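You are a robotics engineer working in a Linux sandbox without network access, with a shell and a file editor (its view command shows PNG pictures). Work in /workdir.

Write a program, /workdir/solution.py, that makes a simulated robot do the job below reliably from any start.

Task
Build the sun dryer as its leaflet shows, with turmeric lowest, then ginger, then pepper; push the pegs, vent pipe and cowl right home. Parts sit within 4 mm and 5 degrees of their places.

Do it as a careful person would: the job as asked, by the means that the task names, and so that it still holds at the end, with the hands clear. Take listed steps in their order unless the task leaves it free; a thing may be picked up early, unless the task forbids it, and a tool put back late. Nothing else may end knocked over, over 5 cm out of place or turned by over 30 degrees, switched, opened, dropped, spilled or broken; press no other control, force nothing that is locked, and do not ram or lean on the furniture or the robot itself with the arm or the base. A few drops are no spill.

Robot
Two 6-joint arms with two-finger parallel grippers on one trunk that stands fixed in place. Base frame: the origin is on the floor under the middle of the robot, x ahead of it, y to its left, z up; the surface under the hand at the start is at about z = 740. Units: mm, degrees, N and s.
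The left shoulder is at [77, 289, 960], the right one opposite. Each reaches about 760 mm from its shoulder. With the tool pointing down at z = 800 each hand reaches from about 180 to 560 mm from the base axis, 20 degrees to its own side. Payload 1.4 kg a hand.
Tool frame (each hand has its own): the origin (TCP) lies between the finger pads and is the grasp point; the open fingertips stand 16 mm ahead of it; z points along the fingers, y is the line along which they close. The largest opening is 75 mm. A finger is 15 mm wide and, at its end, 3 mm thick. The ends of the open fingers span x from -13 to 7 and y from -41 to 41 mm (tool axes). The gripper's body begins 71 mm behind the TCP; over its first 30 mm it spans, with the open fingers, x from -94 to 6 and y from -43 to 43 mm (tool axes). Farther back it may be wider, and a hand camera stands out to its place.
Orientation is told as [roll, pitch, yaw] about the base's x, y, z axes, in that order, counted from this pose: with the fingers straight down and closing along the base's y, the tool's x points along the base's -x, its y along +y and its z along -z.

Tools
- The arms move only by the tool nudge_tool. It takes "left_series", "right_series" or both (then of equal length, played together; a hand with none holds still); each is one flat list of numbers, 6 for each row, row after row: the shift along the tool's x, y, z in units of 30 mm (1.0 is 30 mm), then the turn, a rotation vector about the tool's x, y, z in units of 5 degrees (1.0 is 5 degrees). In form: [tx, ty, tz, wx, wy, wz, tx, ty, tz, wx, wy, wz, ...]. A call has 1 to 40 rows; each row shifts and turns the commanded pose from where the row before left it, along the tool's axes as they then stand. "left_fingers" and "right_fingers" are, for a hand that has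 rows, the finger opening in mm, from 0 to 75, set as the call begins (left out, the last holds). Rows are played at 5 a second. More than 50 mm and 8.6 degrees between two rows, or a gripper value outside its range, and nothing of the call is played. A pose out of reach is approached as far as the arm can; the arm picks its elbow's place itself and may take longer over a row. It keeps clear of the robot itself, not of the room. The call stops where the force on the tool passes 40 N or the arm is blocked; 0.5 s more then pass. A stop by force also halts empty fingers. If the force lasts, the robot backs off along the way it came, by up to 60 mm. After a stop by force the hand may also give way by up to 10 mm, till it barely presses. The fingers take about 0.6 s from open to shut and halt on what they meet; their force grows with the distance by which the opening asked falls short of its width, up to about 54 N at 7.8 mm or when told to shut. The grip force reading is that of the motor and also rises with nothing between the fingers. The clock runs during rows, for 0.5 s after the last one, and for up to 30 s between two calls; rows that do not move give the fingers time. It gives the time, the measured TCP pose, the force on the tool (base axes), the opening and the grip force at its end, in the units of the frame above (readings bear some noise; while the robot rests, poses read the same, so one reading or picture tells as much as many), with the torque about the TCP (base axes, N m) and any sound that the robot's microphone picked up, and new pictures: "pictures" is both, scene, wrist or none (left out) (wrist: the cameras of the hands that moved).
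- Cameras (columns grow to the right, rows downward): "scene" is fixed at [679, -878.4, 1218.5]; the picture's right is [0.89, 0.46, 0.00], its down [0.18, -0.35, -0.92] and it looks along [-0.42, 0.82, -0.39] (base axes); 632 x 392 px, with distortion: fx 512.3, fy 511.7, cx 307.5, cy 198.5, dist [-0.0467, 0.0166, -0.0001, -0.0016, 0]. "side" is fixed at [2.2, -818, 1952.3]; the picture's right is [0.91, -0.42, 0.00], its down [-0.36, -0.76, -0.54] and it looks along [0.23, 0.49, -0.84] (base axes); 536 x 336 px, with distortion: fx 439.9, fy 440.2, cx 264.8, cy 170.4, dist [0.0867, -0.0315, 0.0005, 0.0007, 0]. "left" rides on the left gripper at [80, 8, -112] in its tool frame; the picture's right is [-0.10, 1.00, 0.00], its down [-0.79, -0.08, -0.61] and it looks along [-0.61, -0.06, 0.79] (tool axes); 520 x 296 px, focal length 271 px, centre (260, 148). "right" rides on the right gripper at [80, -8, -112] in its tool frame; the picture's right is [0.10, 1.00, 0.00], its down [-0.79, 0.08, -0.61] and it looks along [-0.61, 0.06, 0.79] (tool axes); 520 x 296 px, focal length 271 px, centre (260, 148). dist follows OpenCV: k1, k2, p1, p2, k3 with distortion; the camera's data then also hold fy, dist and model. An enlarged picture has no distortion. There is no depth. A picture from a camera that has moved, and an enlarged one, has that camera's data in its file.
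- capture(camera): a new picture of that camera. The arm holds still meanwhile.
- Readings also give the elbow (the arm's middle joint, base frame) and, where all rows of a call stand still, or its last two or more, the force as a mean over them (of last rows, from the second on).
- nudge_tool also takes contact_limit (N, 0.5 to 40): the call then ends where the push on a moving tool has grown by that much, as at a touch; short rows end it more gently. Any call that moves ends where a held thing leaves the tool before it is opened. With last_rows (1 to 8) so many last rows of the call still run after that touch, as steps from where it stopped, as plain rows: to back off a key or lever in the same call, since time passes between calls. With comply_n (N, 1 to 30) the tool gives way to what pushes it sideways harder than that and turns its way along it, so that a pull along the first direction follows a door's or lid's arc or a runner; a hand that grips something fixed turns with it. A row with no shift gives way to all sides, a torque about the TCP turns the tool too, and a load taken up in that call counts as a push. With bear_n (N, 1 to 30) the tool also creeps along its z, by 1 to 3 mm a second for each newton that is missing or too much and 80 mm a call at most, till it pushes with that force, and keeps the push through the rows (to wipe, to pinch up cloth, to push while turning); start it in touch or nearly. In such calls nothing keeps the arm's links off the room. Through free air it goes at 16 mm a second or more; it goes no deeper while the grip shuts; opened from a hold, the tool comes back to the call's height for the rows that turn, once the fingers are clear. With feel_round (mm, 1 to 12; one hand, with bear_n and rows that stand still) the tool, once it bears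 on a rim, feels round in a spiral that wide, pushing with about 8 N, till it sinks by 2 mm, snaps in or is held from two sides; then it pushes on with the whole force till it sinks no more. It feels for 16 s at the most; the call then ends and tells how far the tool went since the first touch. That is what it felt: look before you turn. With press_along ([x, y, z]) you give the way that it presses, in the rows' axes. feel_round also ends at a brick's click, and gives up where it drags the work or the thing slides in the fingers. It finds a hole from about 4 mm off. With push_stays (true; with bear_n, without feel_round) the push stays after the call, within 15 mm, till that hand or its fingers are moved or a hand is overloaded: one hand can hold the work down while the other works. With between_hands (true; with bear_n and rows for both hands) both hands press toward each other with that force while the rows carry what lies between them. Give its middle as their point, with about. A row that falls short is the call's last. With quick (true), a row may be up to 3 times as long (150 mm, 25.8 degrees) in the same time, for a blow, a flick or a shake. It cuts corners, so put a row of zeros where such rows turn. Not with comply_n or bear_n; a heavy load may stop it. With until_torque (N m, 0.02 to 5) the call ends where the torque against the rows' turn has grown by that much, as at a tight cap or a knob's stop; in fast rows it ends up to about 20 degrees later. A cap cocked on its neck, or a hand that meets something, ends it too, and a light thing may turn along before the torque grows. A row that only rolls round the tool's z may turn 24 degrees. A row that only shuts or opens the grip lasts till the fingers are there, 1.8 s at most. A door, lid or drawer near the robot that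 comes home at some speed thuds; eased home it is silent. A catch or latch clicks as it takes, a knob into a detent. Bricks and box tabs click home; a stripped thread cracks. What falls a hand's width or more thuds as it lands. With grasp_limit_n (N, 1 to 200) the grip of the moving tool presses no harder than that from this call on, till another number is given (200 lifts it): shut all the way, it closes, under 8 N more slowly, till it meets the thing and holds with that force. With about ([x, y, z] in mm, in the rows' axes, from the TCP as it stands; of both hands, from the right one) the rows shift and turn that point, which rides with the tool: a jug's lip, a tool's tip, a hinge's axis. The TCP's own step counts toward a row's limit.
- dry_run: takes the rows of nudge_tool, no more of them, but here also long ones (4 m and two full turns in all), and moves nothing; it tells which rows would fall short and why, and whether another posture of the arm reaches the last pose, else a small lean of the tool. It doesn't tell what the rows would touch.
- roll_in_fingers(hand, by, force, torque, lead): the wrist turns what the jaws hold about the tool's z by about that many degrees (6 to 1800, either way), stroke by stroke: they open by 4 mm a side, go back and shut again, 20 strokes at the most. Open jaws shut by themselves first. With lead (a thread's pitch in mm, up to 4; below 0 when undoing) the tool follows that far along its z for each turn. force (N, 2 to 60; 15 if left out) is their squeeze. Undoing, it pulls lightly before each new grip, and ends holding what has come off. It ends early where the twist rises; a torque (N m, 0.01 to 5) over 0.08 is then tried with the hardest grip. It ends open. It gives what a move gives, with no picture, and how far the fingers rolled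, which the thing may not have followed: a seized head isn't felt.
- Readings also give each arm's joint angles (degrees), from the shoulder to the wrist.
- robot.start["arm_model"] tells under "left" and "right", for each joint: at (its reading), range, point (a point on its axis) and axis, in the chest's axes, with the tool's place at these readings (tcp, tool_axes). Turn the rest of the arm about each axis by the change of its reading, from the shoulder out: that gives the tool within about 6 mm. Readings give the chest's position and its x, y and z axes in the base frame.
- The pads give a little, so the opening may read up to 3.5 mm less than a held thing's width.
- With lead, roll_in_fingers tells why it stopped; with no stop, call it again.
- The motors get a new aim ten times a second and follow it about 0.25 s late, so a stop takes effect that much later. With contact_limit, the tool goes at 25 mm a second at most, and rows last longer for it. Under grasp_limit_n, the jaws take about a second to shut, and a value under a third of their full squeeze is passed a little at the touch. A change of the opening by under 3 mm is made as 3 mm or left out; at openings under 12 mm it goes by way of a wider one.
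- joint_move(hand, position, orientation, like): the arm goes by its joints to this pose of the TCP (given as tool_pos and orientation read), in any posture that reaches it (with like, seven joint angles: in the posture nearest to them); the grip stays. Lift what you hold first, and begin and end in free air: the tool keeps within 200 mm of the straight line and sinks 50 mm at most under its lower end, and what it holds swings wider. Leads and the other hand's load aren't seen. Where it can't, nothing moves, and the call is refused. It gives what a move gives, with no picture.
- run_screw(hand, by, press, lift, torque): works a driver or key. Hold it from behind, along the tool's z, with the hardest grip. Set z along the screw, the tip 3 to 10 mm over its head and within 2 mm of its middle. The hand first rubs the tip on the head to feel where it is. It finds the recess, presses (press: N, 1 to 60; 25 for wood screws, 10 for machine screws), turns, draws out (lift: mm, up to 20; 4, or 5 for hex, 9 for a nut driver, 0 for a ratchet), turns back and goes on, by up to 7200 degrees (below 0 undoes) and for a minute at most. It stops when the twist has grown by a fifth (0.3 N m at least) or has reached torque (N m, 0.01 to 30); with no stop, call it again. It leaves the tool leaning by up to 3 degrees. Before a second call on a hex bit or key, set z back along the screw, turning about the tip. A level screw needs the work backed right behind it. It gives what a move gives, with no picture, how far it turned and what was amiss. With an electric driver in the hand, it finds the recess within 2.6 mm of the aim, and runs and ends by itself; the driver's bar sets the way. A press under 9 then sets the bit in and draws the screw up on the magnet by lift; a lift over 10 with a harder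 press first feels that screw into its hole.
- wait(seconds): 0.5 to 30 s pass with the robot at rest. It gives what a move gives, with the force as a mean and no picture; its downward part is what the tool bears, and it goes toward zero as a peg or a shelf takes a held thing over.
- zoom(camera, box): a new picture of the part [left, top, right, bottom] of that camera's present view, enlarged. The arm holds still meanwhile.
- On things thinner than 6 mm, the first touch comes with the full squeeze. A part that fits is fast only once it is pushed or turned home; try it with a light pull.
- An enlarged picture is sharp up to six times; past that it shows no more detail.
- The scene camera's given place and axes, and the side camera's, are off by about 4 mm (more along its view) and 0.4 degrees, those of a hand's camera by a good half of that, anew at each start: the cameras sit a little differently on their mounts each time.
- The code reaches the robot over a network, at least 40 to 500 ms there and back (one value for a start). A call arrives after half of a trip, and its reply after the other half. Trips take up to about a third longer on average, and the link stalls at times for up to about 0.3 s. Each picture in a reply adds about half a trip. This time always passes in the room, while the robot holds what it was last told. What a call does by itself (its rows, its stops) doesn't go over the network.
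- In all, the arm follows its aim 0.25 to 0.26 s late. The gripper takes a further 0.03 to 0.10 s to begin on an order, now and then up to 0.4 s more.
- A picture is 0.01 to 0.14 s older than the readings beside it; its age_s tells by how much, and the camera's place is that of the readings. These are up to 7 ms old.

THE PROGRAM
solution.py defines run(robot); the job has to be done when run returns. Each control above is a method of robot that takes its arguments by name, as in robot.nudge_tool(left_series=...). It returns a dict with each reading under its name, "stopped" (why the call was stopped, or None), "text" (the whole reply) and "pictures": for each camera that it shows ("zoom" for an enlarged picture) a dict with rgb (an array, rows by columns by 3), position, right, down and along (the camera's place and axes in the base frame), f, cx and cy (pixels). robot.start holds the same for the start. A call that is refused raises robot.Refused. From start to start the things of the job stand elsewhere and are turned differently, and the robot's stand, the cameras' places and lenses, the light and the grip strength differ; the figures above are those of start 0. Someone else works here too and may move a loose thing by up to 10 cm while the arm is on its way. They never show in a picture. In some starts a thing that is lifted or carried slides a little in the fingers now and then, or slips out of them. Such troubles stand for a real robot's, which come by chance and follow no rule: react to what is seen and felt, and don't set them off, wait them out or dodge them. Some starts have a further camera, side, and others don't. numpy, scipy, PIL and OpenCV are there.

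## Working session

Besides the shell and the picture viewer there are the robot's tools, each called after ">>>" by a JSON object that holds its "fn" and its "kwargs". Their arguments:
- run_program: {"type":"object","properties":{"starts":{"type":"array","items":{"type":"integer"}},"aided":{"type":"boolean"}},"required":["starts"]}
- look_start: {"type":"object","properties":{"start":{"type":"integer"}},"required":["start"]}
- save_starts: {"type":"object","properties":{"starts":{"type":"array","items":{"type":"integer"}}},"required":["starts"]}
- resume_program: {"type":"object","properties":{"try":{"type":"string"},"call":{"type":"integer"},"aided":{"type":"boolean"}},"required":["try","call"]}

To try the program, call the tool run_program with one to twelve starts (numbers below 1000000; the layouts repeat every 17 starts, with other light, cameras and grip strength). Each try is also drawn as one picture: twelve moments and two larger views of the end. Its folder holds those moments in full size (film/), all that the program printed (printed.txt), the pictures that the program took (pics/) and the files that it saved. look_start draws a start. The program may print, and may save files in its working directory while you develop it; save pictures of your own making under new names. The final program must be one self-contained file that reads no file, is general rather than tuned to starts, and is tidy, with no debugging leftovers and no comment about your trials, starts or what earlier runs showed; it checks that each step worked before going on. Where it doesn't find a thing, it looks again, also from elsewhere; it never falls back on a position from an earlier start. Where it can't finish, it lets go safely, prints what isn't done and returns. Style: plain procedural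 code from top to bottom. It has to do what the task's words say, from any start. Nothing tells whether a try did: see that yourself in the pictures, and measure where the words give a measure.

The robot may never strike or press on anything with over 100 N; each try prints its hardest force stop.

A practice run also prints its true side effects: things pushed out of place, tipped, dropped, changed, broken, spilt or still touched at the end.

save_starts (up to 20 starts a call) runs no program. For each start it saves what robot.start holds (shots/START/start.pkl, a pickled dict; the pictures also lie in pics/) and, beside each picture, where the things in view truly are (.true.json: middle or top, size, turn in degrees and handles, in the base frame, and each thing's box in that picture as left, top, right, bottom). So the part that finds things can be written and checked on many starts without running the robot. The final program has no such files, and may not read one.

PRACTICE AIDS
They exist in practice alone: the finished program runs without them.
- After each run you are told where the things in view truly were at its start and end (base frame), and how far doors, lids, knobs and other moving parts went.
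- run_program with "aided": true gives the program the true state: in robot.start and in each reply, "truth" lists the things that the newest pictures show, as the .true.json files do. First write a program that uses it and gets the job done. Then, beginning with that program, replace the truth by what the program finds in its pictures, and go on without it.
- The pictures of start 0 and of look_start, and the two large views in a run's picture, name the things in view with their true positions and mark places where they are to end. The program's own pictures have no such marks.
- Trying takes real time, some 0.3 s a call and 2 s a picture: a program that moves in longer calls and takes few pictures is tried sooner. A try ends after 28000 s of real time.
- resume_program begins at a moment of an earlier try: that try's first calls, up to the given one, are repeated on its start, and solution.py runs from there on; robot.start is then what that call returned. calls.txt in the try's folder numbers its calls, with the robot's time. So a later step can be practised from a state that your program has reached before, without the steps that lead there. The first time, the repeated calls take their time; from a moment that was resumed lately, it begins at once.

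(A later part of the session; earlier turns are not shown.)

```bash
cd /workdir; cat src/45_looking.py src/50_finding.py
```

```text
# ---------------------------------------------------------------- looking

GOOD_MATCH = 0.62
FINEST = 5.0  # pixels per mm; larger pictures show details that the models lack


def outline(name):
    corners = model_of(name)['corners']
    return apply(pose(name), box(*np.column_stack([corners.min(0), corners.max(0)]).ravel()))


def snapshot(camera, points=None):
    """A new picture; with points in the world, enlarged to the part that shows them. None if they are out of view."""
    lens = W['cameras'][camera]
    size = np.array(lens['size'], float)
    if points is not None:
        points = apply(inv(pose('eye ' + camera)), points)
        uv = project(lens, points)
        low, high = np.clip(uv.min(0) - 6, 0, size), np.clip(uv.max(0) + 6, 0, size)
        if (high - low).min() < 10:
            return None
        part = size * max(((high - low) / size).max(), 1 / 6, lens['f'] / max(points[:, 2].min(), 1) / FINEST)
        if part[0] < 0.85 * size[0]:
            corner = np.clip((low + high - part) / 2, 0, size - part)
            reply = control('zoom', camera=camera, box=np.round(np.r_[corner, corner + part]).astype(int).tolist())
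            return make_picture(camera, reply['pictures']['zoom'])
    return make_picture(camera, control('capture', camera=camera)['pictures'][camera])


def study(picture, names):
    """Fits things to a picture, the best known first. Gives the match of each that should show."""
    matches = {}
    note_picture(picture, names)  # DEV
    for name in sorted(names, key=lambda name: doubt(name, picture['eye'])) if picture else ():
        fit = fit_thing(picture, name)
        if fit:
            matches[name] = fit['match']
            note_fit(picture, name, fit)  # DEV
            if fit['match'] > GOOD_MATCH:
                accept(picture, name, fit)
    return matches


def study_together(pictures, name, spreads):
    """Fits one thing to several pictures. It tries each picture first, and each added covariance, till all fit well."""
    before, results = (W['x'], W['P']), []
    for (k, cov), first in itertools.product(enumerate(spreads), range(len(pictures))):
        W['x'], W['P'] = before[0].copy(), before[1].copy()
        loosen(name, cov)
        matches = [m for picture in pictures[first:] + pictures[:first] for m in study(picture, [name]).values()]
        results.append((np.sum(matches) - 0.06 * k, matches, W['x'], W['P']))
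        if min(matches, default=1) > 0.75:
            break
    _, matches, W['x'], W['P'] = max(results, key=lambda result: result[0], default=(0, [], *before))
    return matches


def share_seen(camera, points, leave_out):
    scene = stage(camera, leave_out)
    points = apply(scene['to_camera'], points)
    shown = (points[:, 2] > 20) & within(W['cameras'][camera], project(W['cameras'][camera], points), 5)
    return in_sight(points[shown], scene['solids'], scene['balls']).sum() / len(points)


def find_view(hand, points, leave_out, distances):
    """Joint angles from which a hand's camera sees many of the points, or None."""
    eye, count, state = W['nodes']['eye ' + hand]['pose'], 600, W['state'][hand]
    T = (turn('z', RNG.uniform(0, 360, count)) @ turn('y', RNG.uniform(0, 70, count))
         @ turn('z', RNG.uniform(0, 360, count)) @ DOWN @ eye)
    distance = RNG.uniform(*distances, count)
    T[:, :3, 3] = points.mean(0) - distance[:, None] * (T[:, :3, :3] @ (0, -0.26, 0.97))
    q = joints_for(hand, T @ inv(eye))
    usable = (joint_room(hand, q) > 4) & (clearance(hand, q, gripper_balls(state['gap']), obstacles(hand)) > 28)
    effort = distance / 1500 + np.linalg.norm((q - true_joints(hand)) * JOINT_WEIGHTS, axis=1) / 1500
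    errors, scores = true_joints(hand) - state['q'], {}
    for k in np.flatnonzero(usable)[:25]:
        W['state'][hand] = dict(q=q[k] - errors, play=0.0, gap=state['gap'])
        scores[k] = share_seen(hand, points, leave_out) - effort[k]
    W['state'][hand] = state
    return q[max(scores, key=scores.get)] if scores else None
# ---------------------------------------------------------------- finding things on the bench

MAP_CORNER, MAP_SIZE = np.array([130.0, -660.0]), np.array([690, 1320])  # the part of the bench that is searched
POOR_MATCH, FAIR_MATCH, SURE_MATCH = 0.35, 0.55, 0.72
# How materials look against the bare bench (lightness, red over blue, red over green, roughness), and the spread.
SHADES = {'table': ((-0.03, 0, 0, 0.03), (0.2, 0.06, 0.04, 0.25)), 'paper': ((0, 0.05, 0.04, 0), (0.35, 0.08, 0.05, 1)),
          'slate': ((-0.62, -0.04, 0.01, 0), (0.25, 0.06, 0.04, 1)), 'black': ((-1, 0, 0.02, 0), (0.35, 0.09, 0.05, 1)),
          'pine': ((-0.25, 0.36, 0.15, 0), (0.55, 0.12, 0.05, 1)), 'teak': ((-0.55, 0.56, 0.31, 0), (0.45, 0.18, 0.08, 1)),
          'peg': ((-0.62, 0.18, 0.18, 0), (0.3, 0.12, 0.09, 1)), 'metal': ((-0.1, -0.01, 0.01, 0.22), (0.45, 0.06, 0.04, 0.1))}
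NO_CLUE = 0.2  # the likeness that speaks neither for nor against a thing
MISTAKEN = {k:[np.eye(4)] for k in MODELS}
MISTAKEN['side']=[np.eye(4),turn('z',180)]
SPICES = {'turmeric': (-0.38, 0.45, 0.27), 'ginger': (-0.26, 0.2, 0.07), 'pepper': (-0.64, 0.02, 0)}


def revisit(picture):
    """Puts the arms' states back to what they were for a picture."""
    for hand in HANDS:
        set_state(hand, picture['state'][hand])


def open_pixels(picture, leave_out):
    """Where a picture shows the map's part of the bench and nothing that is known, and those points of the bench."""
    revisit(picture)
    scene, small = stage(picture['camera'], leave_out), np.array(picture['size']) // 4
    rays = rays_through(picture, (np.indices(small).T.reshape(-1, 2) + 0.5) * picture['size'] / small - 0.5)
    eye = inv(scene['to_camera'])
    points = rays * ((eye[2, 3] - TABLE) / np.maximum(-rays @ eye[2, :3], 1e-3))[:, None]
    hidden = np.isfinite(cast(scene['solids'], rays, 0, False)[0]) | behind_balls(points, scene['balls'])
    shown = cv2.erode((~hidden & (rays @ eye[2, :3] < -0.1)).reshape(small[::-1]).astype(np.uint8), np.ones((3, 3)))
    return shown > 0, apply(eye, points).reshape(*small[::-1], 3)


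def shades(picture, shown, points):
    """Each pixel's colour against that of the bare bench, whose shading is fitted as a smooth surface."""
    colours = layer(picture, 'log') @ np.array([[0.33, 1, 1], [0.34, 0, -1], [0.33, -1, 0]], np.float32)
    small = cv2.resize(colours, shown.shape[::-1], interpolation=cv2.INTER_AREA)
    u, v = np.meshgrid(np.linspace(-1, 1, shown.shape[1]), np.linspace(-1, 1, shown.shape[0]))
    terms = np.dstack([np.ones_like(u), u, v, u * u, u * v, v * v])
    bench = shown & (np.abs(points[..., 0] - 410) < 220) & (np.abs(points[..., 1]) < 560)
    if bench.sum() < 100:
        return None
    values, basis = small[bench], terms[bench]
    pale = values[values[:, 0] - values[:, 1] >= np.median(values[:, 0] - values[:, 1])]
    fit = np.outer(np.eye(6)[0], np.median(pale, 0))
    for _ in range(4):
        weights = np.exp(-0.5 * (((values - basis @ fit) / (0.12, 0.04, 0.03)) ** 2).sum(1))
        fit = np.linalg.solve((basis.T * weights) @ basis + np.diag([1e-6] + [3] * 5), (basis.T * weights) @ values)
    colours -= cv2.resize((terms @ fit).astype(np.float32), picture['size'])
    light = colours[..., 0]
    roughness = np.sqrt(np.maximum(cv2.blur(light ** 2, (7, 7)) - cv2.blur(light, (7, 7)) ** 2, 0))
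    return np.dstack([colours, np.minimum(roughness, 0.3)])


def likeness(colours, material):
    mean, deviation = np.array(SHADES[material], np.float32)
    return np.exp(-0.5 * np.square((colours - mean) / deviation) @ np.ones(4, np.float32))


def bench_views(pictures, leave_out=()):
    """For each picture, how much its pixels look like each material, where it counts, and its camera's matrix."""
    views = []
    for picture in pictures:
        shown, points = open_pixels(picture, leave_out)
        if picture.get('shades') is None:
            picture['shades'] = shades(picture, shown, points)
        if picture['shades'] is not None:
            K = np.array([[picture['f'], 0, picture['cx'] - 0.5], [0, picture['f'], picture['cy'] - 0.5], [0, 0, 1]])
            views.append(dict(shades=picture['shades'], matrix=K @ inv(pose(picture['eye']))[:3],
                              shown=cv2.resize(shown.astype(np.float32), picture['size'])))
    return views


def material_map(views, material, height, cell, unseen=0.1):
    """How much each cell of the bench's map looks like a material at a height, from 0 to 1, in the views that show it."""
    rows, columns = (MAP_SIZE // cell).tolist()
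    cells = np.array([[0, cell, MAP_CORNER[0]], [cell, 0, MAP_CORNER[1]], [0, 0, TABLE + height], [0, 0, 1]])
    total = np.zeros((rows, columns, 2), np.float32) + np.float32((0.5 * unseen, 0.5))
    for view in views:
        if material not in view:
            view[material] = np.dstack([likeness(view['shades'], material) * view['shown'], view['shown']])
        total += cv2.warpPerspective(view[material], view['matrix'] @ cells, (columns, rows),
                                     flags=cv2.INTER_LINEAR | cv2.WARP_INVERSE_MAP)
    return total[..., 0] / total[..., 1]


def stencils(model, rest, cell):
    """What a resting thing shows from above, with the bench around it: for each material, a mask for each height."""
    side = 3 * (2 * int((np.linalg.norm(apply(rest, model['corners'])[:, :2], axis=1).max() + 12) / cell) + 3)
    points = (np.indices((side, side)).reshape(2, -1).T - (side - 1) / 2) * cell / 3
    depth, material, _ = cast([(model, shift(z=5000) @ turn('x', 180) @ rest)],
                              np.column_stack([points * (1, -1) / 5000, np.ones(len(points))]))
    bare = np.isinf(depth)
    level = np.round((5000 - np.minimum(depth, 5000)) / (4 * cell)) * 4 * cell
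    away = cv2.distanceTransform(bare.reshape(side, side).astype(np.uint8), cv2.DIST_L2, 3).ravel() * cell / 3
    areas = {name: (away > 2) & (away < 12) if name == 'table' else material == MATERIALS.index(name) for name in SHADES}
    return {name: {height: np.float32((area & (level == height)).reshape(side // 3, 3, -1, 3).sum((1, 3)) / area.sum())
                   for height in np.unique(level[area])} for name, area in areas.items() if area.sum() > 0.02 * (~bare).sum()}


def candidates(views, kind, rest, count):
    """The poses on the bench where the views' colours best suit a thing, with their scores."""
    model = MODELS[kind]
    cell, step = (6, 6) if model['radius'] > 100 else (3, 6) if model['radius'] > 50 else (2, 15)
    layers = [[(material_map(views, material, height, cell), mask) for height, mask in masks.items()]
              for material, masks in stencils(model, rest, cell).items()]
    side, best, yaws = len(layers[0][0][1]), np.zeros(MAP_SIZE // cell), np.zeros(MAP_SIZE // cell)
    for yaw in range(0, (1, 360, 180)[model['turns']] if abs(rest[2, 2]) > 0.99 else 360, step):
        spin = cv2.getRotationMatrix2D(((side - 1) / 2,) * 2, yaw, 1)
        shares = [sum(cv2.filter2D(image, -1, cv2.warpAffine(mask, spin, (side, side))) for image, mask in parts) for parts in layers]
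        score = np.prod(shares, 0)
        yaws[score > best] = yaw
        best = np.maximum(best, score)
    found = []
    for _ in range(count):
        at = np.unravel_index(best.argmax(), best.shape)
        found.append((shift(*(MAP_CORNER + cell * np.array(at)), TABLE) @ turn('z', yaws[at]) @ rest, best[at] ** (1 / len(layers))))
        cv2.circle(best, (int(at[1]), int(at[0])), int(12 / cell) + 3, 0, -1)
    return found


def study_stored(pictures, name):
    """Fits a thing to earlier pictures in turn. Gives its mean match, counted down where few of them show it."""
    matches = []
    for picture in pictures:
        revisit(picture)
        matches += study(picture, [name]).values()
    return np.sum(sorted(matches)[-3:]) / (min(len(matches), 3) + 0.25)


def by_sight(pictures, name):
    """The pictures that show a thing, those with the most of it first."""
    worths = []
    for picture in pictures:
        revisit(picture)
        samples = edge_samples(picture, model_of(name), relative(name, picture['eye'])[0], stage(picture['camera'], [name]), 100)
        worths.append(samples['weight'].sum())
    return [pictures[k] for k in np.argsort(worths)[::-1] if worths[k] > 4]


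def resting_places(pictures, name):
    """Poses on the bench where a thing may rest, the likeliest first, each with its covariance."""
    views, model, places = bench_views(pictures), model_of(name), []
    for T, _ in sorted([found for rest in REST_POSES[KIND[name]] for found in candidates(views, KIND[name], rest, 6)],
                       key=lambda found: -found[1]):
        flipped = model['turns'] == 2 and T[:3, 0] @ pose(name)[:3, 0] < 0
        places.append([(like, level_spread(name, like, 3 + model['radius'] / 12, 6))
                       for like in lookalikes(name, T @ turn('z', 180 * flipped))])
    return places


def colour_clue(picture, material):
    """Where a picture shows a material, where something known accounts for it, and how far away the known things are."""
    revisit(picture)
    scene, small = stage(picture['camera']), np.array(picture['size']) // 2
    rays = rays_through(picture, (np.indices(small).T.reshape(-1, 2) + 0.5) * picture['size'] / small - 0.5)
    depth, known, _ = cast(scene['solids'], rays)
    depth = np.where(behind_balls(rays * 2000, scene['balls']), 0, np.minimum(depth, 2000))
    depth, known = [cv2.resize(np.float32(values.reshape(small[::-1])), picture['size'], interpolation=cv2.INTER_NEAREST)
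                    for values in (depth, known == MATERIALS.index(material))]
    shown = np.where(cv2.dilate(known, np.ones((5, 5))) > 0, np.float32(NO_CLUE), likeness(picture['shades'], material))
    return dict(picture=picture, to_camera=scene['to_camera'], shown=shown, depth=cv2.erode(depth, np.ones((3, 3))))


def fallen_places(pictures, name):
    """Poses of any kind, about where a thing was last known, that cover its colour in all pictures; each with its covariance."""
    model, last, count = model_of(name), pose(name), 1500
    ends = model['corners'][model['edges'][model['edges'][:, 0] < sum(
        len(corners) for material, corners in model['solids'] if material == model['solids'][0][0])]]
    lengths, part = np.linalg.norm(ends[:, 0] - ends[:, 1], axis=1), RNG.random((90, 1))
    ends = ends[RNG.choice(len(ends), 90, p=lengths / lengths.sum())]
    points, middle = ends[:, 0] * part + ends[:, 1] * (1 - part) - model['middle'], apply(last, model['middle'])[0]
    clues = [colour_clue(picture, model['solids'][0][0]) for picture in pictures if picture.get('shades') is not None
             and within(picture, project(picture, apply(inv(picture['seen from']), (*middle[:2], TABLE + 40))), 0)[0]][:12]

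    def score(poses, blur):
        total = np.zeros(len(poses))
        for clue in clues:
            seen = apply(clue['to_camera'] @ poses, points)
            maps = np.dstack([np.log((cv2.GaussianBlur(clue['shown'], (0, 0), blur) + 0.08) / (NO_CLUE + 0.08)), clue['depth']])
            values = sample(maps, project(clue['picture'], seen))
            total += (values[..., 0] * (seen[..., 2] < values[..., 1] + 3)).mean(1)
        return total - np.maximum(TABLE - apply(poses, points)[..., 2].min(1), 0) / 10

    places = []
    for lean in (0.2, 0.2, 0.5, 0.5, 1.5, 1.5):
        poses = from_twist(np.column_stack([middle + RNG.normal(0, 45, (count, 3)), RNG.normal(0, lean, (count, 3))]))
        poses[:, :3, :3] = poses[:, :3, :3] @ last[:3, :3]
        lowest = apply(poses, points)[..., 2].min(1)
        poses[:, 2, 3] += TABLE + RNG.random(count) ** 2 * max(outline(name)[:, 2].min() - TABLE, 35) - lowest
        for mm in np.geomspace(20, 1.5, 14):
            best = poses[np.argsort(-score(poses, 0.6 + mm / 4))[:60]]
            steps = RNG.normal(0, mm, (600, 6)) * np.repeat([0.6, 1 / model['radius']], 3) * RNG.random((600, 1))
            poses = np.concatenate([best, best[(60 * RNG.random(600) ** 2).astype(int)] @ from_twist(steps)])
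        places += [[(poses[0] @ flip @ shift(*-model['middle']), without_spin(name, spread(3, 200 / model['radius']))) for flip in MISTAKEN[KIND[name]]]]
    return places


def find(name, pictures, search):
    """Searches stored pictures for a thing, trying its model at the places that a search gives. Tells whether it was found."""
    if name not in W['nodes']:
        put(name, None, np.eye(4), np.eye(6))
    now, before, results = dict(state=dict(W['state'])), (W['x'], W['P'], W['nodes'][name]), []
    for likes in search(pictures, name):
        for T, cov in likes:
            W['x'], W['P'] = before[0].copy(), before[1].copy()
            put(name, None, T, cov)
            shown = by_sight(pictures, name)
            results.append((study_stored(shown[:4], name), W['x'], W['P'], W['nodes'][name], shown[4:]))
            log('   candidate', name, tw(pose(name)), results[-1][0])  # DEV
        if max(result[0] for result in results) > SURE_MATCH:
            break
    match, W['x'], W['P'], W['nodes'][name], others = max(results, key=lambda result: result[0])
    if match > FAIR_MATCH:
        study_stored(others, name)
        W['things'].append(name)
    else:
        W['x'], W['P'], W['nodes'][name] = before
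    revisit(now)
    return match > FAIR_MATCH


def name_trays(pictures, names):
    """Tells trays that have just been found apart by the colour of their contents."""
    now, colours = dict(state=dict(W['state'])), {name: [np.zeros(4)] for name in names}
    inside = np.array([(x, y, 5.0) for x in range(-45, 46, 6) for y in range(-27, 28, 6)])
    for picture, name in itertools.product([picture for picture in pictures if picture.get('shades') is not None], names):
        revisit(picture)
        scene, points = stage(picture['camera'], [name]), apply(relative(name, picture['eye'])[0], inside)
        uv = project(picture, points)
        shown = within(picture, uv, 2) & (points[:, 2] > 20) & in_sight(points, scene['solids'], scene['balls'])
        colours[name] += list(sample(picture['shades'], uv[None])[0, shown])
    revisit(now)
    log('   trays', {name: np.mean(colours[name], 0) for name in names})  # DEV
    order = min(itertools.permutations(names), key=lambda order: sum(
        np.square((np.mean(colours[seen], 0)[:3] - SPICES[name]) * (1, 2, 3)).sum() for name, seen in zip(names, order)))
    W['nodes'].update(zip(names, [W['nodes'][seen] for seen in order]))


def note_bench(pictures):
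    """Notes the outline of the bare bench, and boxes around what stands on it and is no part of the job."""
    now, views = dict(state=dict(W['state'])), bench_views(pictures)
    revisit(now)
    bare = cv2.erode(np.uint8(material_map(views, 'table', 0, 3) > 0.6), np.ones((5, 5)))
    corners = cv2.convexHull(cv2.findNonZero(bare))
    W['bench'] = ConvexHull(MAP_CORNER + 3 * corners[:, 0, ::-1]).equations
    strange, W['unseen'] = cv2.erode(cv2.fillConvexPoly(np.zeros_like(bare), corners, 1), np.ones((21, 21)), borderValue=0), []
    for low, high in ((0, 35), (45, 120)):
        strange = cv2.morphologyEx(strange & (material_map(views, 'table', low, 3, 1.0) < 0.45), cv2.MORPH_OPEN, np.ones((4, 4)))
        for column, row, columns, rows, _ in cv2.connectedComponentsWithStats(strange)[2][1:]:
            (x0, y0), (x1, y1) = MAP_CORNER + 3 * np.array([(row - 1, column - 1), (row + rows, column + columns)])
            W['unseen'].append((x0, x1, y0, y1, 0, TABLE + high, 0))
```

```bash
cd /workdir; cat src/60_plan.py src/65_sites.py
```

```text
# ---------------------------------------------------------------- clearance

ROOM = [(-200, 1000, -1500, 1500, 0, TABLE, 0), (850, 1000, -1500, 1500, 0, 2000, 0)]  # the bench and the wall
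ARM_BALLS = ((0, [(0, 0, -70, 50), (10, 0, -10, 55)]),
             (1, [(0, 0, z, 38) for z in (60, 110, 160, 210)] + [(0, 0, 264, 52)]),
             (2, [(x, 0, 60, 38) for x in (30, 75, 120, 165, 205)] + [(245, 0, 60, 46)]),
             (3, [(35, 0, 40, 40), (74, 0, 40, 44)]),
             (5, [(-44, 0, -170, 38), (-44, 0, -135, 34), (-44, 0, -105, 36), (-76, 0, -100, 20), (86, 0, -122, 27)]
              + [(x, 0, -123, 15) for x in (-5, 13, 31, 49, 67)]))
PARK = np.array([-35.0, -10, 85, 70, 90, 0])
TRAVEL_ROOM = 16.0
JOINT_WEIGHTS = np.array([1, 1, 1, 0.6, 0.5, 0.35])


def arm_balls(hand, q):
    """Centres and radii of the balls that stand for an arm, down to its gripper's body."""
    frames = link_frames(hand, q, pose('mount ' + hand))
    centres = [apply(frames[link], np.array(balls)[:, :3]) for link, balls in ARM_BALLS]
    return np.concatenate(centres, -2), np.array([ball[3] for _, balls in ARM_BALLS for ball in balls], float)


def gripper_balls(gap):
    """Balls (x, y, z, radius) that stand for the fingers and their guide, in the tool's frame."""
    balls = [(-60, 13, -52, 13), (-83, 13, -60, 12)]
    for z in (14.5, 10, 4, -3, -11, -20, -31, -47):
        front, radius = np.interp(z, (-37, 16), (-45, -5)), np.interp(z, (-59, -37, 16), (27, 20, 3)) / 2
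        balls += [(x, radius, z, radius) for x in np.linspace(front + radius, 7 - radius, 3)]
    balls = np.array(balls) + (0, gap / 2, 0, 0)
    guide = [(x, y, -76, 19) for x in (-80, -56, -32, -8) for y in (12, 34 + gap / 4)]
    balls = np.vstack([balls, guide])
    return np.vstack([balls, balls * (1, -1, 1, 1)])


def load_balls(name, T):
    """Small balls over the outline of a thing that has the pose T."""
    points = []
    for limits in model_of(name)['boxes']:
        low, high, inset = limits[0:6:2] + 3, limits[1:6:2] - 3, 0.2 * limits[6] * np.array([1, 1, 0])
        points += itertools.product(*[np.linspace(a, b, int(np.ceil(max(b - a - 5, 0) / 26)) + 1)
                                      for a, b in zip(low + inset, high - inset)])
    return np.column_stack([apply(T, points), np.full(len(points), 3.0)])


def thing_boxes(name, T):
    return [(T, limits, 0.0) for limits in model_of(name)['boxes']]


def obstacles(hand, leave_out=(), other_arm=True):
    """What a hand must keep clear of, as (frame, limits, padding)."""
    found = [(np.eye(4), np.array(limits, float), 0.0) for limits in ROOM + W['unseen']]
    for name in W['things']:
        if name not in leave_out:
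            found += thing_boxes(name, pose(name))
    other = OTHER[hand]
    q = true_joints(other) if other_arm else PARK
    centres, radii = arm_balls(other, q)
    found += [(shift(*centre), np.zeros(7), radius + 15) for centre, radius in zip(centres, radii)]
    tool = link_frames(other, q, pose('mount ' + other))[5]
    return found + [(tool, np.array([-90, 5, -55, 55, -90, 10, 0.0]), 15.0)]


def gaps_to(centres, radii, boxes):
    """For each set of balls (N, K, 3), the least distance to the boxes, up to 40 mm."""
    least = np.full(len(centres), 40.0)
    if not len(centres):
        return least
    centres = centres.astype(np.float32)
    low, high = centres.min(0) - radii[:, None] - 40, centres.max(0) + radii[:, None] + 40
    for T, limits, padding in boxes:
        half = (limits[1:6:2] - limits[0:6:2]) / 2
        middle, extent = apply(T, limits[0:6:2] + half)[0], np.abs(T[:3, :3]) @ half + padding
        near = ((low < middle + extent) & (high > middle - extent)).all(1)
        if near.any():
            beyond = np.abs((centres[:, near] - middle.astype(np.float32)) @ T[:3, :3].astype(np.float32))
            beyond = np.maximum(beyond - (half - limits[6] * np.array([1, 1, 0])).astype(np.float32), 0)
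            across = np.maximum(np.hypot(beyond[..., 0], beyond[..., 1]) - limits[6], 0)
            least = np.minimum(least, (np.hypot(across, beyond[..., 2]) - radii[near]).min(1) - padding)
    return least


def joints_for(hand, T):
    return solve_joints(hand, T, pose('mount ' + hand))


def tool_at(hand, q):
    return link_frames(hand, q, pose('mount ' + hand))[5]


def joint_room(hand, q):
    """Degrees to the nearest joint limit; negative out of reach."""
    both = np.stack([q, q - W['x'][W['arms'][hand]][:6]])
    return np.nan_to_num(np.minimum(both - JOINT_MIN, JOINT_MAX - both).min(-1).min(0), nan=-99)


def clearance(hand, q, balls, boxes, least_room=0):
    """Least distance (mm) of an arm, with the given balls on its tool, from the boxes and from itself; -99 out of reach."""
    result = np.full(len(q), -99.0)
    reached = np.flatnonzero(joint_room(hand, q) > least_room)
    for part in np.array_split(reached, len(reached) // 400 + 1):
        arm, radii = arm_balls(hand, q[part])
        centres = np.concatenate([arm, apply(tool_at(hand, q[part]), balls[:, :3])], 1)
        radii = np.r_[radii + 3, balls[:, 3]]
        outer = np.r_[19, np.arange(25, len(radii), 5)]
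        own = np.linalg.norm(centres[:, outer, None] - arm[:, None, :12], axis=-1) - radii[outer, None] - radii[:12]
        result[part] = np.minimum(gaps_to(centres[:, 2:], radii[2:], boxes), own.min((1, 2), initial=40))
    return result


# ---------------------------------------------------------------- paths

def leg_is_free(hand, a, b, ends, balls, boxes, upright, narrow):
    """Whether the straight way in joint space is clear; within narrow (mm) of the path's ends, their own room will do."""
    q = np.linspace(a, b, int(np.linalg.norm((b - a) * JOINT_WEIGHTS) / 1.2) + 3)
    tool = tool_at(hand, q)
    if upright is not None and (tool[:, 2, :3] @ upright).min() < np.cos(np.radians(9)):
        return False
    need = np.min([room - 0.7 + 0.12 * np.maximum(np.linalg.norm(tool[:, :3, 3] - at, axis=1) - narrow, 0) for at, room in ends], 0)
    most = min(TRAVEL_ROOM, 4 + 0.06 * np.linalg.norm(ends[0][0] - ends[1][0]))
    return (clearance(hand, q, balls, boxes, -20) > np.minimum(need, most)).all()


def sample_stops(hand, start, goal, upright, count, wide):
    """Joint angles for possible stops on the way: above and behind both ends, and scattered between them."""
    ends = tool_at(hand, np.array([start, goal]))
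    raised = (shift(z=np.array([15, 30, 50, 75, 100, 130, 160.0]))[:, None] @ ends).reshape(-1, 4, 4)
    backed = (ends @ shift(z=-np.array([20, 40, 70.0]))[:, None]).reshape(-1, 4, 4)
    T = tool_at(hand, start + (goal - start) * np.clip(RNG.uniform(-0.4, 1.4, (count, 1)), 0, 1))
    size = wide * RNG.uniform(0.2, 1, (count, 1))
    if upright is None:
        lean = RNG.normal(0, 0.3, (count, 3)) * size
    else:
        lean = np.cross(T[:, :3, :3] @ upright, (0, 0, 1))
    T[:, :3, :3] = (turn('z', RNG.normal(0, 25, count) * size[:, 0])[:, :3, :3] @ Rotation.from_rotvec(lean).as_matrix()
                    @ T[:, :3, :3])
    T[:, :3, 3] += np.column_stack([RNG.normal(0, 70, (count, 2)), RNG.uniform(-20, 220, count)]) * size
    return joints_for(hand, np.concatenate([raised, backed, T]))


def way_out(hand, q, room, balls, boxes):
    """Joint angles of the stops on a short, straight way from a tight spot into the open, if there is one."""
    T, distances = tool_at(hand, q), np.arange(6, 170, 6.0)
    directions = np.vstack([(0, 0, 1), -T[:3, 2], turn('z', np.arange(0, 360, 45.0))[:, :3, :3] @ (0.9, 0, 0.43)])
    stops = joints_for(hand, shift(*(distances[:, None, None] * directions).T) @ T)
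    rooms = clearance(hand, stops.reshape(-1, 6), balls, boxes).reshape(len(directions), -1)
    works = (np.minimum.accumulate(rooms, 1) > room - 1) & (rooms > TRAVEL_ROOM + 6)
    costs = np.where(works, np.outer([1, 1.2] + [2] * 8, distances), np.inf)
    direction, count = np.unravel_index(costs.argmin(), costs.shape)
    return [q, *stops[direction, count::-6][::-1]] if works.any() else [q]


def search_way(hand, start, goal, balls, boxes, upright):
    """Joint angles of the stops of a clear way through sampled poses, or None."""
    rooms = clearance(hand, np.array([start, goal]), balls, boxes, -20)
    ends = list(zip(tool_at(hand, np.array([start, goal]))[:, :3, 3], rooms))
    if leg_is_free(hand, start, goal, ends, balls, boxes, upright, 0):
        return [start, goal]
    for count, wide, narrow in ((120, 1.0, 0), (300, 1.0, 40), (400, 1.6, 90)):
        stops = sample_stops(hand, start, goal, upright, count, wide)
        room = clearance(hand, stops, balls, boxes)
        keep = (room > TRAVEL_ROOM + 6) | ((np.arange(len(stops)) < 20) & (room > rooms.min() - 1))
        stops = np.vstack([start, goal, stops[keep & (joint_room(hand, stops) > 1)][:130]])
        lengths = np.linalg.norm((stops[:, None] - stops) * JOINT_WEIGHTS, axis=2) ** 2 / 25 + 8
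        free, failures = set(), np.zeros(len(stops))
        for _ in range(120):
            total, before = dijkstra(lengths + 4 * (failures[:, None] + failures), indices=1, return_predecessors=True)
            if np.isinf(total[0]):
                break
            route = [0]
            while route[-1] != 1:
                route.append(before[route[-1]])
            for a, b in zip(route, route[1:]):
                if (a, b) not in free and not leg_is_free(hand, stops[a], stops[b], ends, balls, boxes, upright, narrow):
                    lengths[a, b] = lengths[b, a] = np.inf
                    failures[[a, b]] += 1
                    break
                free.add((a, b))
                lengths[a, b] = lengths[b, a] = min(lengths[a, b], 8)
            else:
                return list(stops[route])
    return None


def find_path(hand, start, goal, balls, boxes, upright=None):
    """Joint angles of the stops of a clear way, or None. upright is a tool direction that has to stay up."""
    rooms = clearance(hand, np.array([start, goal]), balls, boxes, -20)
    if joint_room(hand, goal) < -1 or rooms[1] < -3:
        return None
    ends = list(zip(tool_at(hand, np.array([start, goal]))[:, :3, 3], rooms))
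    if leg_is_free(hand, start, goal, ends, balls, boxes, upright, 80 * (np.linalg.norm(ends[0][0] - ends[1][0]) < 80)):
        return [start, goal]
    first, last = [way_out(hand, q, room, balls, boxes) if room < TRAVEL_ROOM + 3 else [q] for q, room in zip((start, goal), rooms)]
    middle = search_way(hand, first[-1], last[-1], balls, boxes, upright)
    if middle is None:
        return None
    stops, path = first[1:] + middle[1:-1] + last[::-1], [start]
    while stops:
        skip = next((k for k in range(len(stops) - 1, 0, -1) if leg_is_free(hand, path[-1], stops[k], ends, balls, boxes, upright, 0)), 0)
        path, stops = path + [stops[skip]], stops[skip + 1:]
    return path


# ---------------------------------------------------------------- grasps

def grasp_table(points, across, tilts, width, play, bite=10):
    """Tool poses on a thing: the fingers close along its axis `across`, lean about it and reach `bite` past a point.

    Each point comes with a cost; play is the room beside each open finger."""
    poses, costs = [], []
    for (x, y, z, cost), tilt, flip in itertools.product(points, tilts, (0, 180)):
        poses.append(shift(x, y, z) @ turn('z', 90 * (across == 'x')) @ turn('y', tilt) @ turn('z', flip) @ DOWN
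                     @ shift(z=bite - 16))
        costs.append(cost + abs(tilt) / 30)
    return dict(poses=np.array(poses), costs=np.array(costs), widths=np.full(len(poses), width),
                openings=np.full(len(poses), width + 2 * play))


def join_grasps(*tables):
    return {key: np.concatenate([table[key] for table in tables]) for key in tables[0]}


SPINS = turn('z', np.arange(0, 360, 15.0))
PANEL_GRASPS = grasp_table([(x, 0, 124 - depth, abs(x) / 10 + cost) for x in (-54, -36, -18, 0, 18, 36, 54)
                            for depth, cost in ((26, 0), (16, 1.5), (8, 3), (4, 5), (0, 8))], 'y', range(-84, 85, 6), 6, 4)
GRASPS = {
    'side': join_grasps(
        grasp_table([(0, y, z, abs(y) / 8 + (z - 122) / 6) for y in (-8, 0, 8) for z in (122, 134, 146)]
                    + [(0, -40, 113, 8), (0, 40, 113, 8)], 'x', range(-90, 91, 5), 16, 7),
        grasp_table([(0, 0, 140, 8), (0, 0, 146, 10)], 'y', range(-65, 66, 5), 36, 7, 6)),
    'back': PANEL_GRASPS, 'pane': PANEL_GRASPS,
    'tray': grasp_table([(x, -45.7, z, abs(x) / 15 + (z - 12) / 2) for x in range(-48, 49, 12) for z in (12, 14)],
                        'y', range(-48, 49, 6), 6.6, 4, 4),
    'roof': grasp_table([(0, 0, z, z - 20) for z in (20, 22, 24)], 'y', range(0, 46, 5), 38, 7, 6),
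    'peg': join_grasps(
        grasp_table([(x, 0, z, z + (-10 - x) / 3) for x in (-10, -13) for z in (0, 1.5, 3)], 'y', range(-60, 61, 5), 14, 6, 4.5),
        *[grasp_table([(-9, 0, 0, 12)], 'x', (-tilt, tilt), 18, 3.5, -1 - 4.95 * np.cos(np.radians(tilt - 45)))
          for tilt in range(20, 71, 5)]),  # by the head's two ends, with the fingertips just short of the shaft
    'pipe': grasp_table([(0, 0, z, abs(z - 40) / 4) for z in (24, 34, 40, 45)], 'y', range(0, 181, 5), 29.2, 7, 7),
    'cowl': grasp_table([(0, 0, 17, 0)], 'y', range(0, 66, 5), 48, 7, 8)}
GRASPS['roof'] = join_grasps(*[dict(GRASPS['roof'], poses=spin @ GRASPS['roof']['poses']) for spin in SPINS[:12]])
ALIKE = {'side': np.eye(4)[None], 'back': SPINS[::12], 'pane': SPINS[::12], 'tray': SPINS[::12], 'roof': SPINS[::12],
         'peg': turn('x', np.arange(0, 360, 90.0)), 'pipe': SPINS, 'cowl': SPINS}  # turns that leave a part as it was
# ---------------------------------------------------------------- where things are taken and set

# The parts' places on the base, in the leaflet's order. The base is alike both ways round.
SEATS = {'side 1': shift(-80, 0, 20), 'side 2': turn('z', 180) @ shift(-80, 0, 20), 'back': shift(0, 58, 20),
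         'turmeric': shift(z=50), 'ginger': shift(z=82), 'pepper': shift(z=114), 'pane': shift(0, -58, 20),
         'roof': shift(z=145), 'peg 1': shift(-88, 0, 164), 'peg 2': turn('z', 180) @ shift(-88, 0, 164),
         'pipe': shift(z=159), 'cowl': shift(z=203.2)}
STEPS = tuple(SEATS)
SIDES, PANELS, PEGS = ('side 1', 'side 2'), ('back', 'pane'), ('peg 1', 'peg 2')
PUSH_FITS = PEGS + ('pipe', 'cowl')
# A part's way in, as offsets from its seat: where it is looked at, just before the mouth, just inside it, and on.
INTO_SLOT = [(0, 0, 30), (0, 0, 24), (0, 0, 11)]
INTO_GROOVES = [(0, 0, 135), (0, 0, 129), (0, 0, 115), (0, 0, 80), (0, 0, 40)]
WAYS_IN = {'side': INTO_SLOT, 'back': INTO_GROOVES, 'pane': INTO_GROOVES,
           'tray': [(0, -132, 3), (0, -124, 3), (0, -106, 3), (0, -92, 3), (0, -45, 3), (0, 0, 3)],
           'roof': [(0, 0, 45), (0, 0, 39), (0, 0, 24)], 'peg': [(-36, 0, 16), (-33, 0, 0.5), (-21, 0, 0.5)],
           'pipe': [(0, 0, 24), (0, 0, 18), (0, 0, 5)], 'cowl': [(0, 0, 20), (0, 0, 14), (0, 0, 3)]}
WAYS_OUT = {'tray': [(0, 0, 18), (0, -35, 18), (0, -70, 18)]}  # the empty hand's
RISE = [(0, 0, 18), (0, 0, 42)]


def bench_site(T):
    """A place on the bench, with the offsets that a hand passes with and without the thing."""
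    return dict(frame=None, seat=T, pose=T, loaded=np.array([(0, 0, 44.0), (0, 0, 16)]), empty=np.array(RISE, float), cost=0)


def holder_site(seat):
    return dict(bench_site(pose('holder') @ seat), frame='holder', seat=seat, loaded=np.array(INTO_SLOT, float))


def seat_site(name, home, short=0):
    """A place in the dryer. A peg is let go some way short of its home, where the fingers are clear of the tenon."""
    T = pose('base') @ home @ shift(-short)
    return dict(frame='base', seat=home @ shift(-short), home=home, pose=T, cost=short / 4,
                loaded=np.add(WAYS_IN[KIND[name]], (short, 0, 0)) @ T[:3, :3].T,
                empty=np.array(WAYS_OUT.get(KIND[name], RISE)) @ T[:3, :3].T)


def site_of(name):
    """The site where a thing stands now."""
    if name in W['seated'] and apart(relative(name, 'base')[0], W['seated'][name])[0] < 30:
        return dict(seat_site(name, W['seated'][name]), pose=pose(name))
    if W['nodes'][name]['parent'] == 'holder':
        return dict(holder_site(IN_HOLDER[name]), pose=pose(name))
    return bench_site(pose(name))


def is_taken(name, seat):
    return any(other != name and apart(seat, taken)[0] < 0.5 for other, taken in W['seated'].items())


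def target_sites(name, home):
    return [seat_site(name, home, short) for short in ((8, 14, 19) if name in PEGS else (0,))]


def stopover_sites(name, count):
    """Free places where a part can be set down to be taken anew."""
    if name in PANELS:
        return [holder_site(IN_HOLDER[name])] + [seat_site(name, SEATS[panel]) for panel in PANELS if not is_taken(name, SEATS[panel])]
    T = (shift(RNG.uniform(200, 580, count), RNG.uniform(-480, 480, count), TABLE) @ turn('z', RNG.uniform(0, 360, count))
         @ REST_POSES[KIND[name]][0])
    balls = load_balls(name, np.eye(4))
    centres = apply(T, balls[:, :3])
    on_bench = (centres[..., :2] @ W['bench'][:, :2].T + W['bench'][:, 2]).max((1, 2)) < -15
    boxes = [(np.eye(4), np.array(limits, float), 0.0) for limits in W['unseen']]
    boxes += [b for other in W['things'] if other != name for b in thing_boxes(other, pose(other))]
    gaps = np.where(on_bench, gaps_to(centres, balls[:, 3], boxes), 0)
    return [dict(bench_site(place), cost=(40 - gap) / 2) for place, gap in zip(T, gaps) if gap > 14]


def reach_at(hand, name, site, poses):
    """Joint angles along a site's ways for each like pose of the thing and each grasp, and the room they leave."""
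    offsets = np.vstack([np.zeros(3), site['empty'], site['loaded']])
    q = joints_for(hand, shift(*offsets.T)[:, None, None] @ (site['pose'] @ ALIKE[KIND[name]][:, None] @ poses))
    return q, joint_room(hand, q).min(0)


def rate_grasps(hand, name, site, grasps, boxes, least=0.8):
    """Cost, by like pose and grasp, of handling a thing at a site; infinite where it can't be done."""
    q, room = reach_at(hand, name, site, grasps['poses'])
    gaps = np.where(room > least + 0.7, 40.0, -99.0)
    for k, (width, opening) in itertools.product(range(len(q)), set(zip(grasps['widths'], grasps['openings']))):
        empty, alive = k <= len(site['empty']), (gaps > least) & (grasps['widths'] == width)
        gaps[alive] = np.minimum(gaps[alive], clearance(hand, q[k][alive], gripper_balls(opening if empty else width),
                                                        boxes + (thing_boxes(name, site['pose']) if empty else [])))
    costs = 50 / (np.maximum(room, 0) + 2) + 12 / (np.maximum(gaps - least, 0) + 1) + site['cost']
    return np.where(gaps > least, costs, np.inf)


def usable_grasps(hand, name, site, grasps, boxes):
    """Those grasps that serve at a site, the best first, with its cost added and turned to the best like pose."""
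    grasps = subset(grasps, reach_at(hand, name, site, grasps['poses'])[1].max(0) > 1.5)
    costs = rate_grasps(hand, name, site, grasps, boxes)
    grasps = dict(grasps, costs=grasps['costs'] + costs.min(0), poses=ALIKE[KIND[name]][costs.argmin(0)] @ grasps['poses'])
    return subset(grasps, np.argsort(grasps['costs'])[:np.isfinite(grasps['costs']).sum()])


def transfers(hand, name, grasps, source, boxes, target):
    """Plans for taking a thing at the source with some of the grasps, which all serve at the target."""
    grasps = usable_grasps(hand, name, source, grasps, boxes)
    return [dict(subset(grasps, k), hand=hand, source=source, target=target) for k in range(min(4, len(grasps['costs'])))]


def best_reach(hand, name, grasps, places):
    """For each of many poses of a thing, the most joint room that one of the grasps leaves above it."""
    poses = (ALIKE[KIND[name]][:, None] @ grasps['poses'][:40]).reshape(-1, 4, 4)
    poses = RNG.permutation(poses[(places[0] @ poses)[:, 2, 2] < -0.3])[:40]
    return joint_room(hand, joints_for(hand, shift(z=25) @ places[:, None] @ poses)).max(1, initial=-99)


def relays(name, source, boxes, endings, later):
    """Plans for bringing a thing to a stopover from which, among the later boxes, an ending (hand, grasps, target) can be had."""
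    starts = {hand: usable_grasps(hand, name, source, GRASPS[KIND[name]], boxes[hand]) for hand in HANDS}
    stops = [stop for stop in stopover_sites(name, 4000)[:400] if apart(stop['pose'], source['pose'])[0] > 5]
    if not stops or not endings:
        return []
    places = np.array([stop['pose'] for stop in stops])
    reach = np.minimum(np.max([best_reach(hand, name, starts[hand], places) for hand in HANDS], 0),
                       np.max([best_reach(hand, name, grasps, places) for hand, grasps, _ in endings], 0))
    plans = []
    for k in np.argsort([stop['cost'] for stop in stops] - np.minimum(reach, 20))[:60]:
        firsts = [plan for hand in HANDS for plan in transfers(
            hand, name, usable_grasps(hand, name, stops[k], subset(starts[hand], slice(150)), boxes[hand]),
            source, boxes[hand], stops[k])]
        onward = [plan['costs'] for hand, grasps, target in (endings if firsts else [])
                  for plan in transfers(hand, name, subset(grasps, slice(150)), stops[k], later[hand], target)]
        plans += [dict(plan, costs=plan['costs'] + min(onward)) for plan in (firsts if onward else [])]
        if len(plans) > 24:
            break
    return plans


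def endings_at(name, targets, boxes):
    endings = [(hand, usable_grasps(hand, name, target, GRASPS[KIND[name]], boxes[hand]), target)
               for hand in HANDS for target in targets]
    return [ending for ending in endings if len(ending[1]['costs'])]


def direct_plans(name, source, endings, boxes):
    return [plan for hand, grasps, target in endings for plan in transfers(hand, name, grasps, source, boxes[hand], target)]


def cheapest(plans):
    """The best of some plans; after setbacks, chance has a growing share in the choice."""
    if not plans:
        raise Setback('no grasp was found that serves both where it lies and where it goes')
    return min(plans, key=lambda plan: plan['costs'] * RNG.uniform(1, 1 + 0.1 * W['setbacks']))


def boxes_for(name):
    return {hand: obstacles(hand, [name], False) for hand in HANDS}


def choose_plan(name):
    """The hand and grasp with which to take a part: straight to its seat if that can be done, else to a stopover."""
    source, boxes = site_of(name), boxes_for(name)
    endings = endings_at(name, target_sites(name, W['homes'][name]), boxes)
    return cheapest(direct_plans(name, source, endings, boxes) or relays(name, source, boxes, endings, boxes))


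def rehearse(degrees):
    """Goes through the steps in thought, with the dryer turned on its base and the farther side set first.

    Gives for each step the part's home, what will be in the way, the endings and the cost."""
    kept, steps = {key: W[key].copy() for key in ('x', 'P', 'nodes', 'seated')}, {}
    homes = {name: turn('z', degrees) @ seat for name, seat in SEATS.items()}
    homes.update(zip(SIDES, sorted([SEATS[side] for side in SIDES], key=lambda seat: -(pose('base') @ seat)[0, 3])))
    for name, home in homes.items():
        boxes = boxes_for(name)
        endings = endings_at(name, target_sites(name, home), boxes)
        detour = (1000 if name == 'pane' else 60) + min([grasps['costs'][0] for _, grasps, _ in endings], default=5000)
        cost = min([plan['costs'] for plan in direct_plans(name, site_of(name), endings, boxes)], default=detour)
        steps[name] = dict(home=home, boxes=boxes, endings=endings, cost=cost)
        W['seated'][name] = home
        put(name, 'base', home, np.eye(6))
    W.update(kept)
    return steps


def plan_steps():
    """Chooses which way the dryer is to face and which peg goes where."""
    rehearsals, steps = [rehearse(0), rehearse(180)], {}
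    for names in (PEGS, [name for name in STEPS if name not in PEGS]):
        best = np.argmin([sum(rehearsal[name]['cost'] for name in names) for rehearsal in rehearsals])
        steps.update({name: rehearsals[best][name] for name in names})
    return steps


def finger_depth(poses, x, y, z):
    """How far the deepest of some points on a plane lies inside a finger's outline, for each tool pose."""
    points = apply(inv(poses), np.array(list(itertools.product([x], np.linspace(*y, 7), np.linspace(*z, 7)))))
    across, along = points[..., 0], points[..., 2]
    return np.minimum(np.minimum(16 - along, 7 - across), 0.8 * (across + 5) + 0.6 * (16 - along)).max(1)


def pinch_poses(count):
    """Tool poses in a peg's seat with one finger behind its head and the other on the tenon, beside its tip; and their costs."""
    lean, tilt, yaw, y, z = RNG.uniform((-75, -14, -20, -10, -4), (75, 14, 20, 10, 10), (count, 5)).T
    poses = (shift(-1, y, z) @ turn('z', yaw) @ turn('y', tilt) @ turn('x', lean) @ turn('z', RNG.choice((-90, 90), count))
             @ DOWN @ shift(z=-16))
    above_roof = apply(poses, box(-5, 7, -24, 24, 16, 16))[..., 2].min(1) + 7
    margins = np.min([finger_depth(poses, -18, (-7, 7), (-7, 7)) - 2, finger_depth(poses, 16, (-18, 18), (-7, 11.5)) - 2, above_roof]
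                     + [-finger_depth(poses, x, (-3.5, 3.5), (-3.5, 3.5)) for x in (16, 26)], 0)
    keep = margins > 1.5
    return poses[keep], (np.hypot(tilt, yaw) / 6 + np.abs(lean) / 60 + 10 / np.clip(margins, 1, 3))[keep]
```

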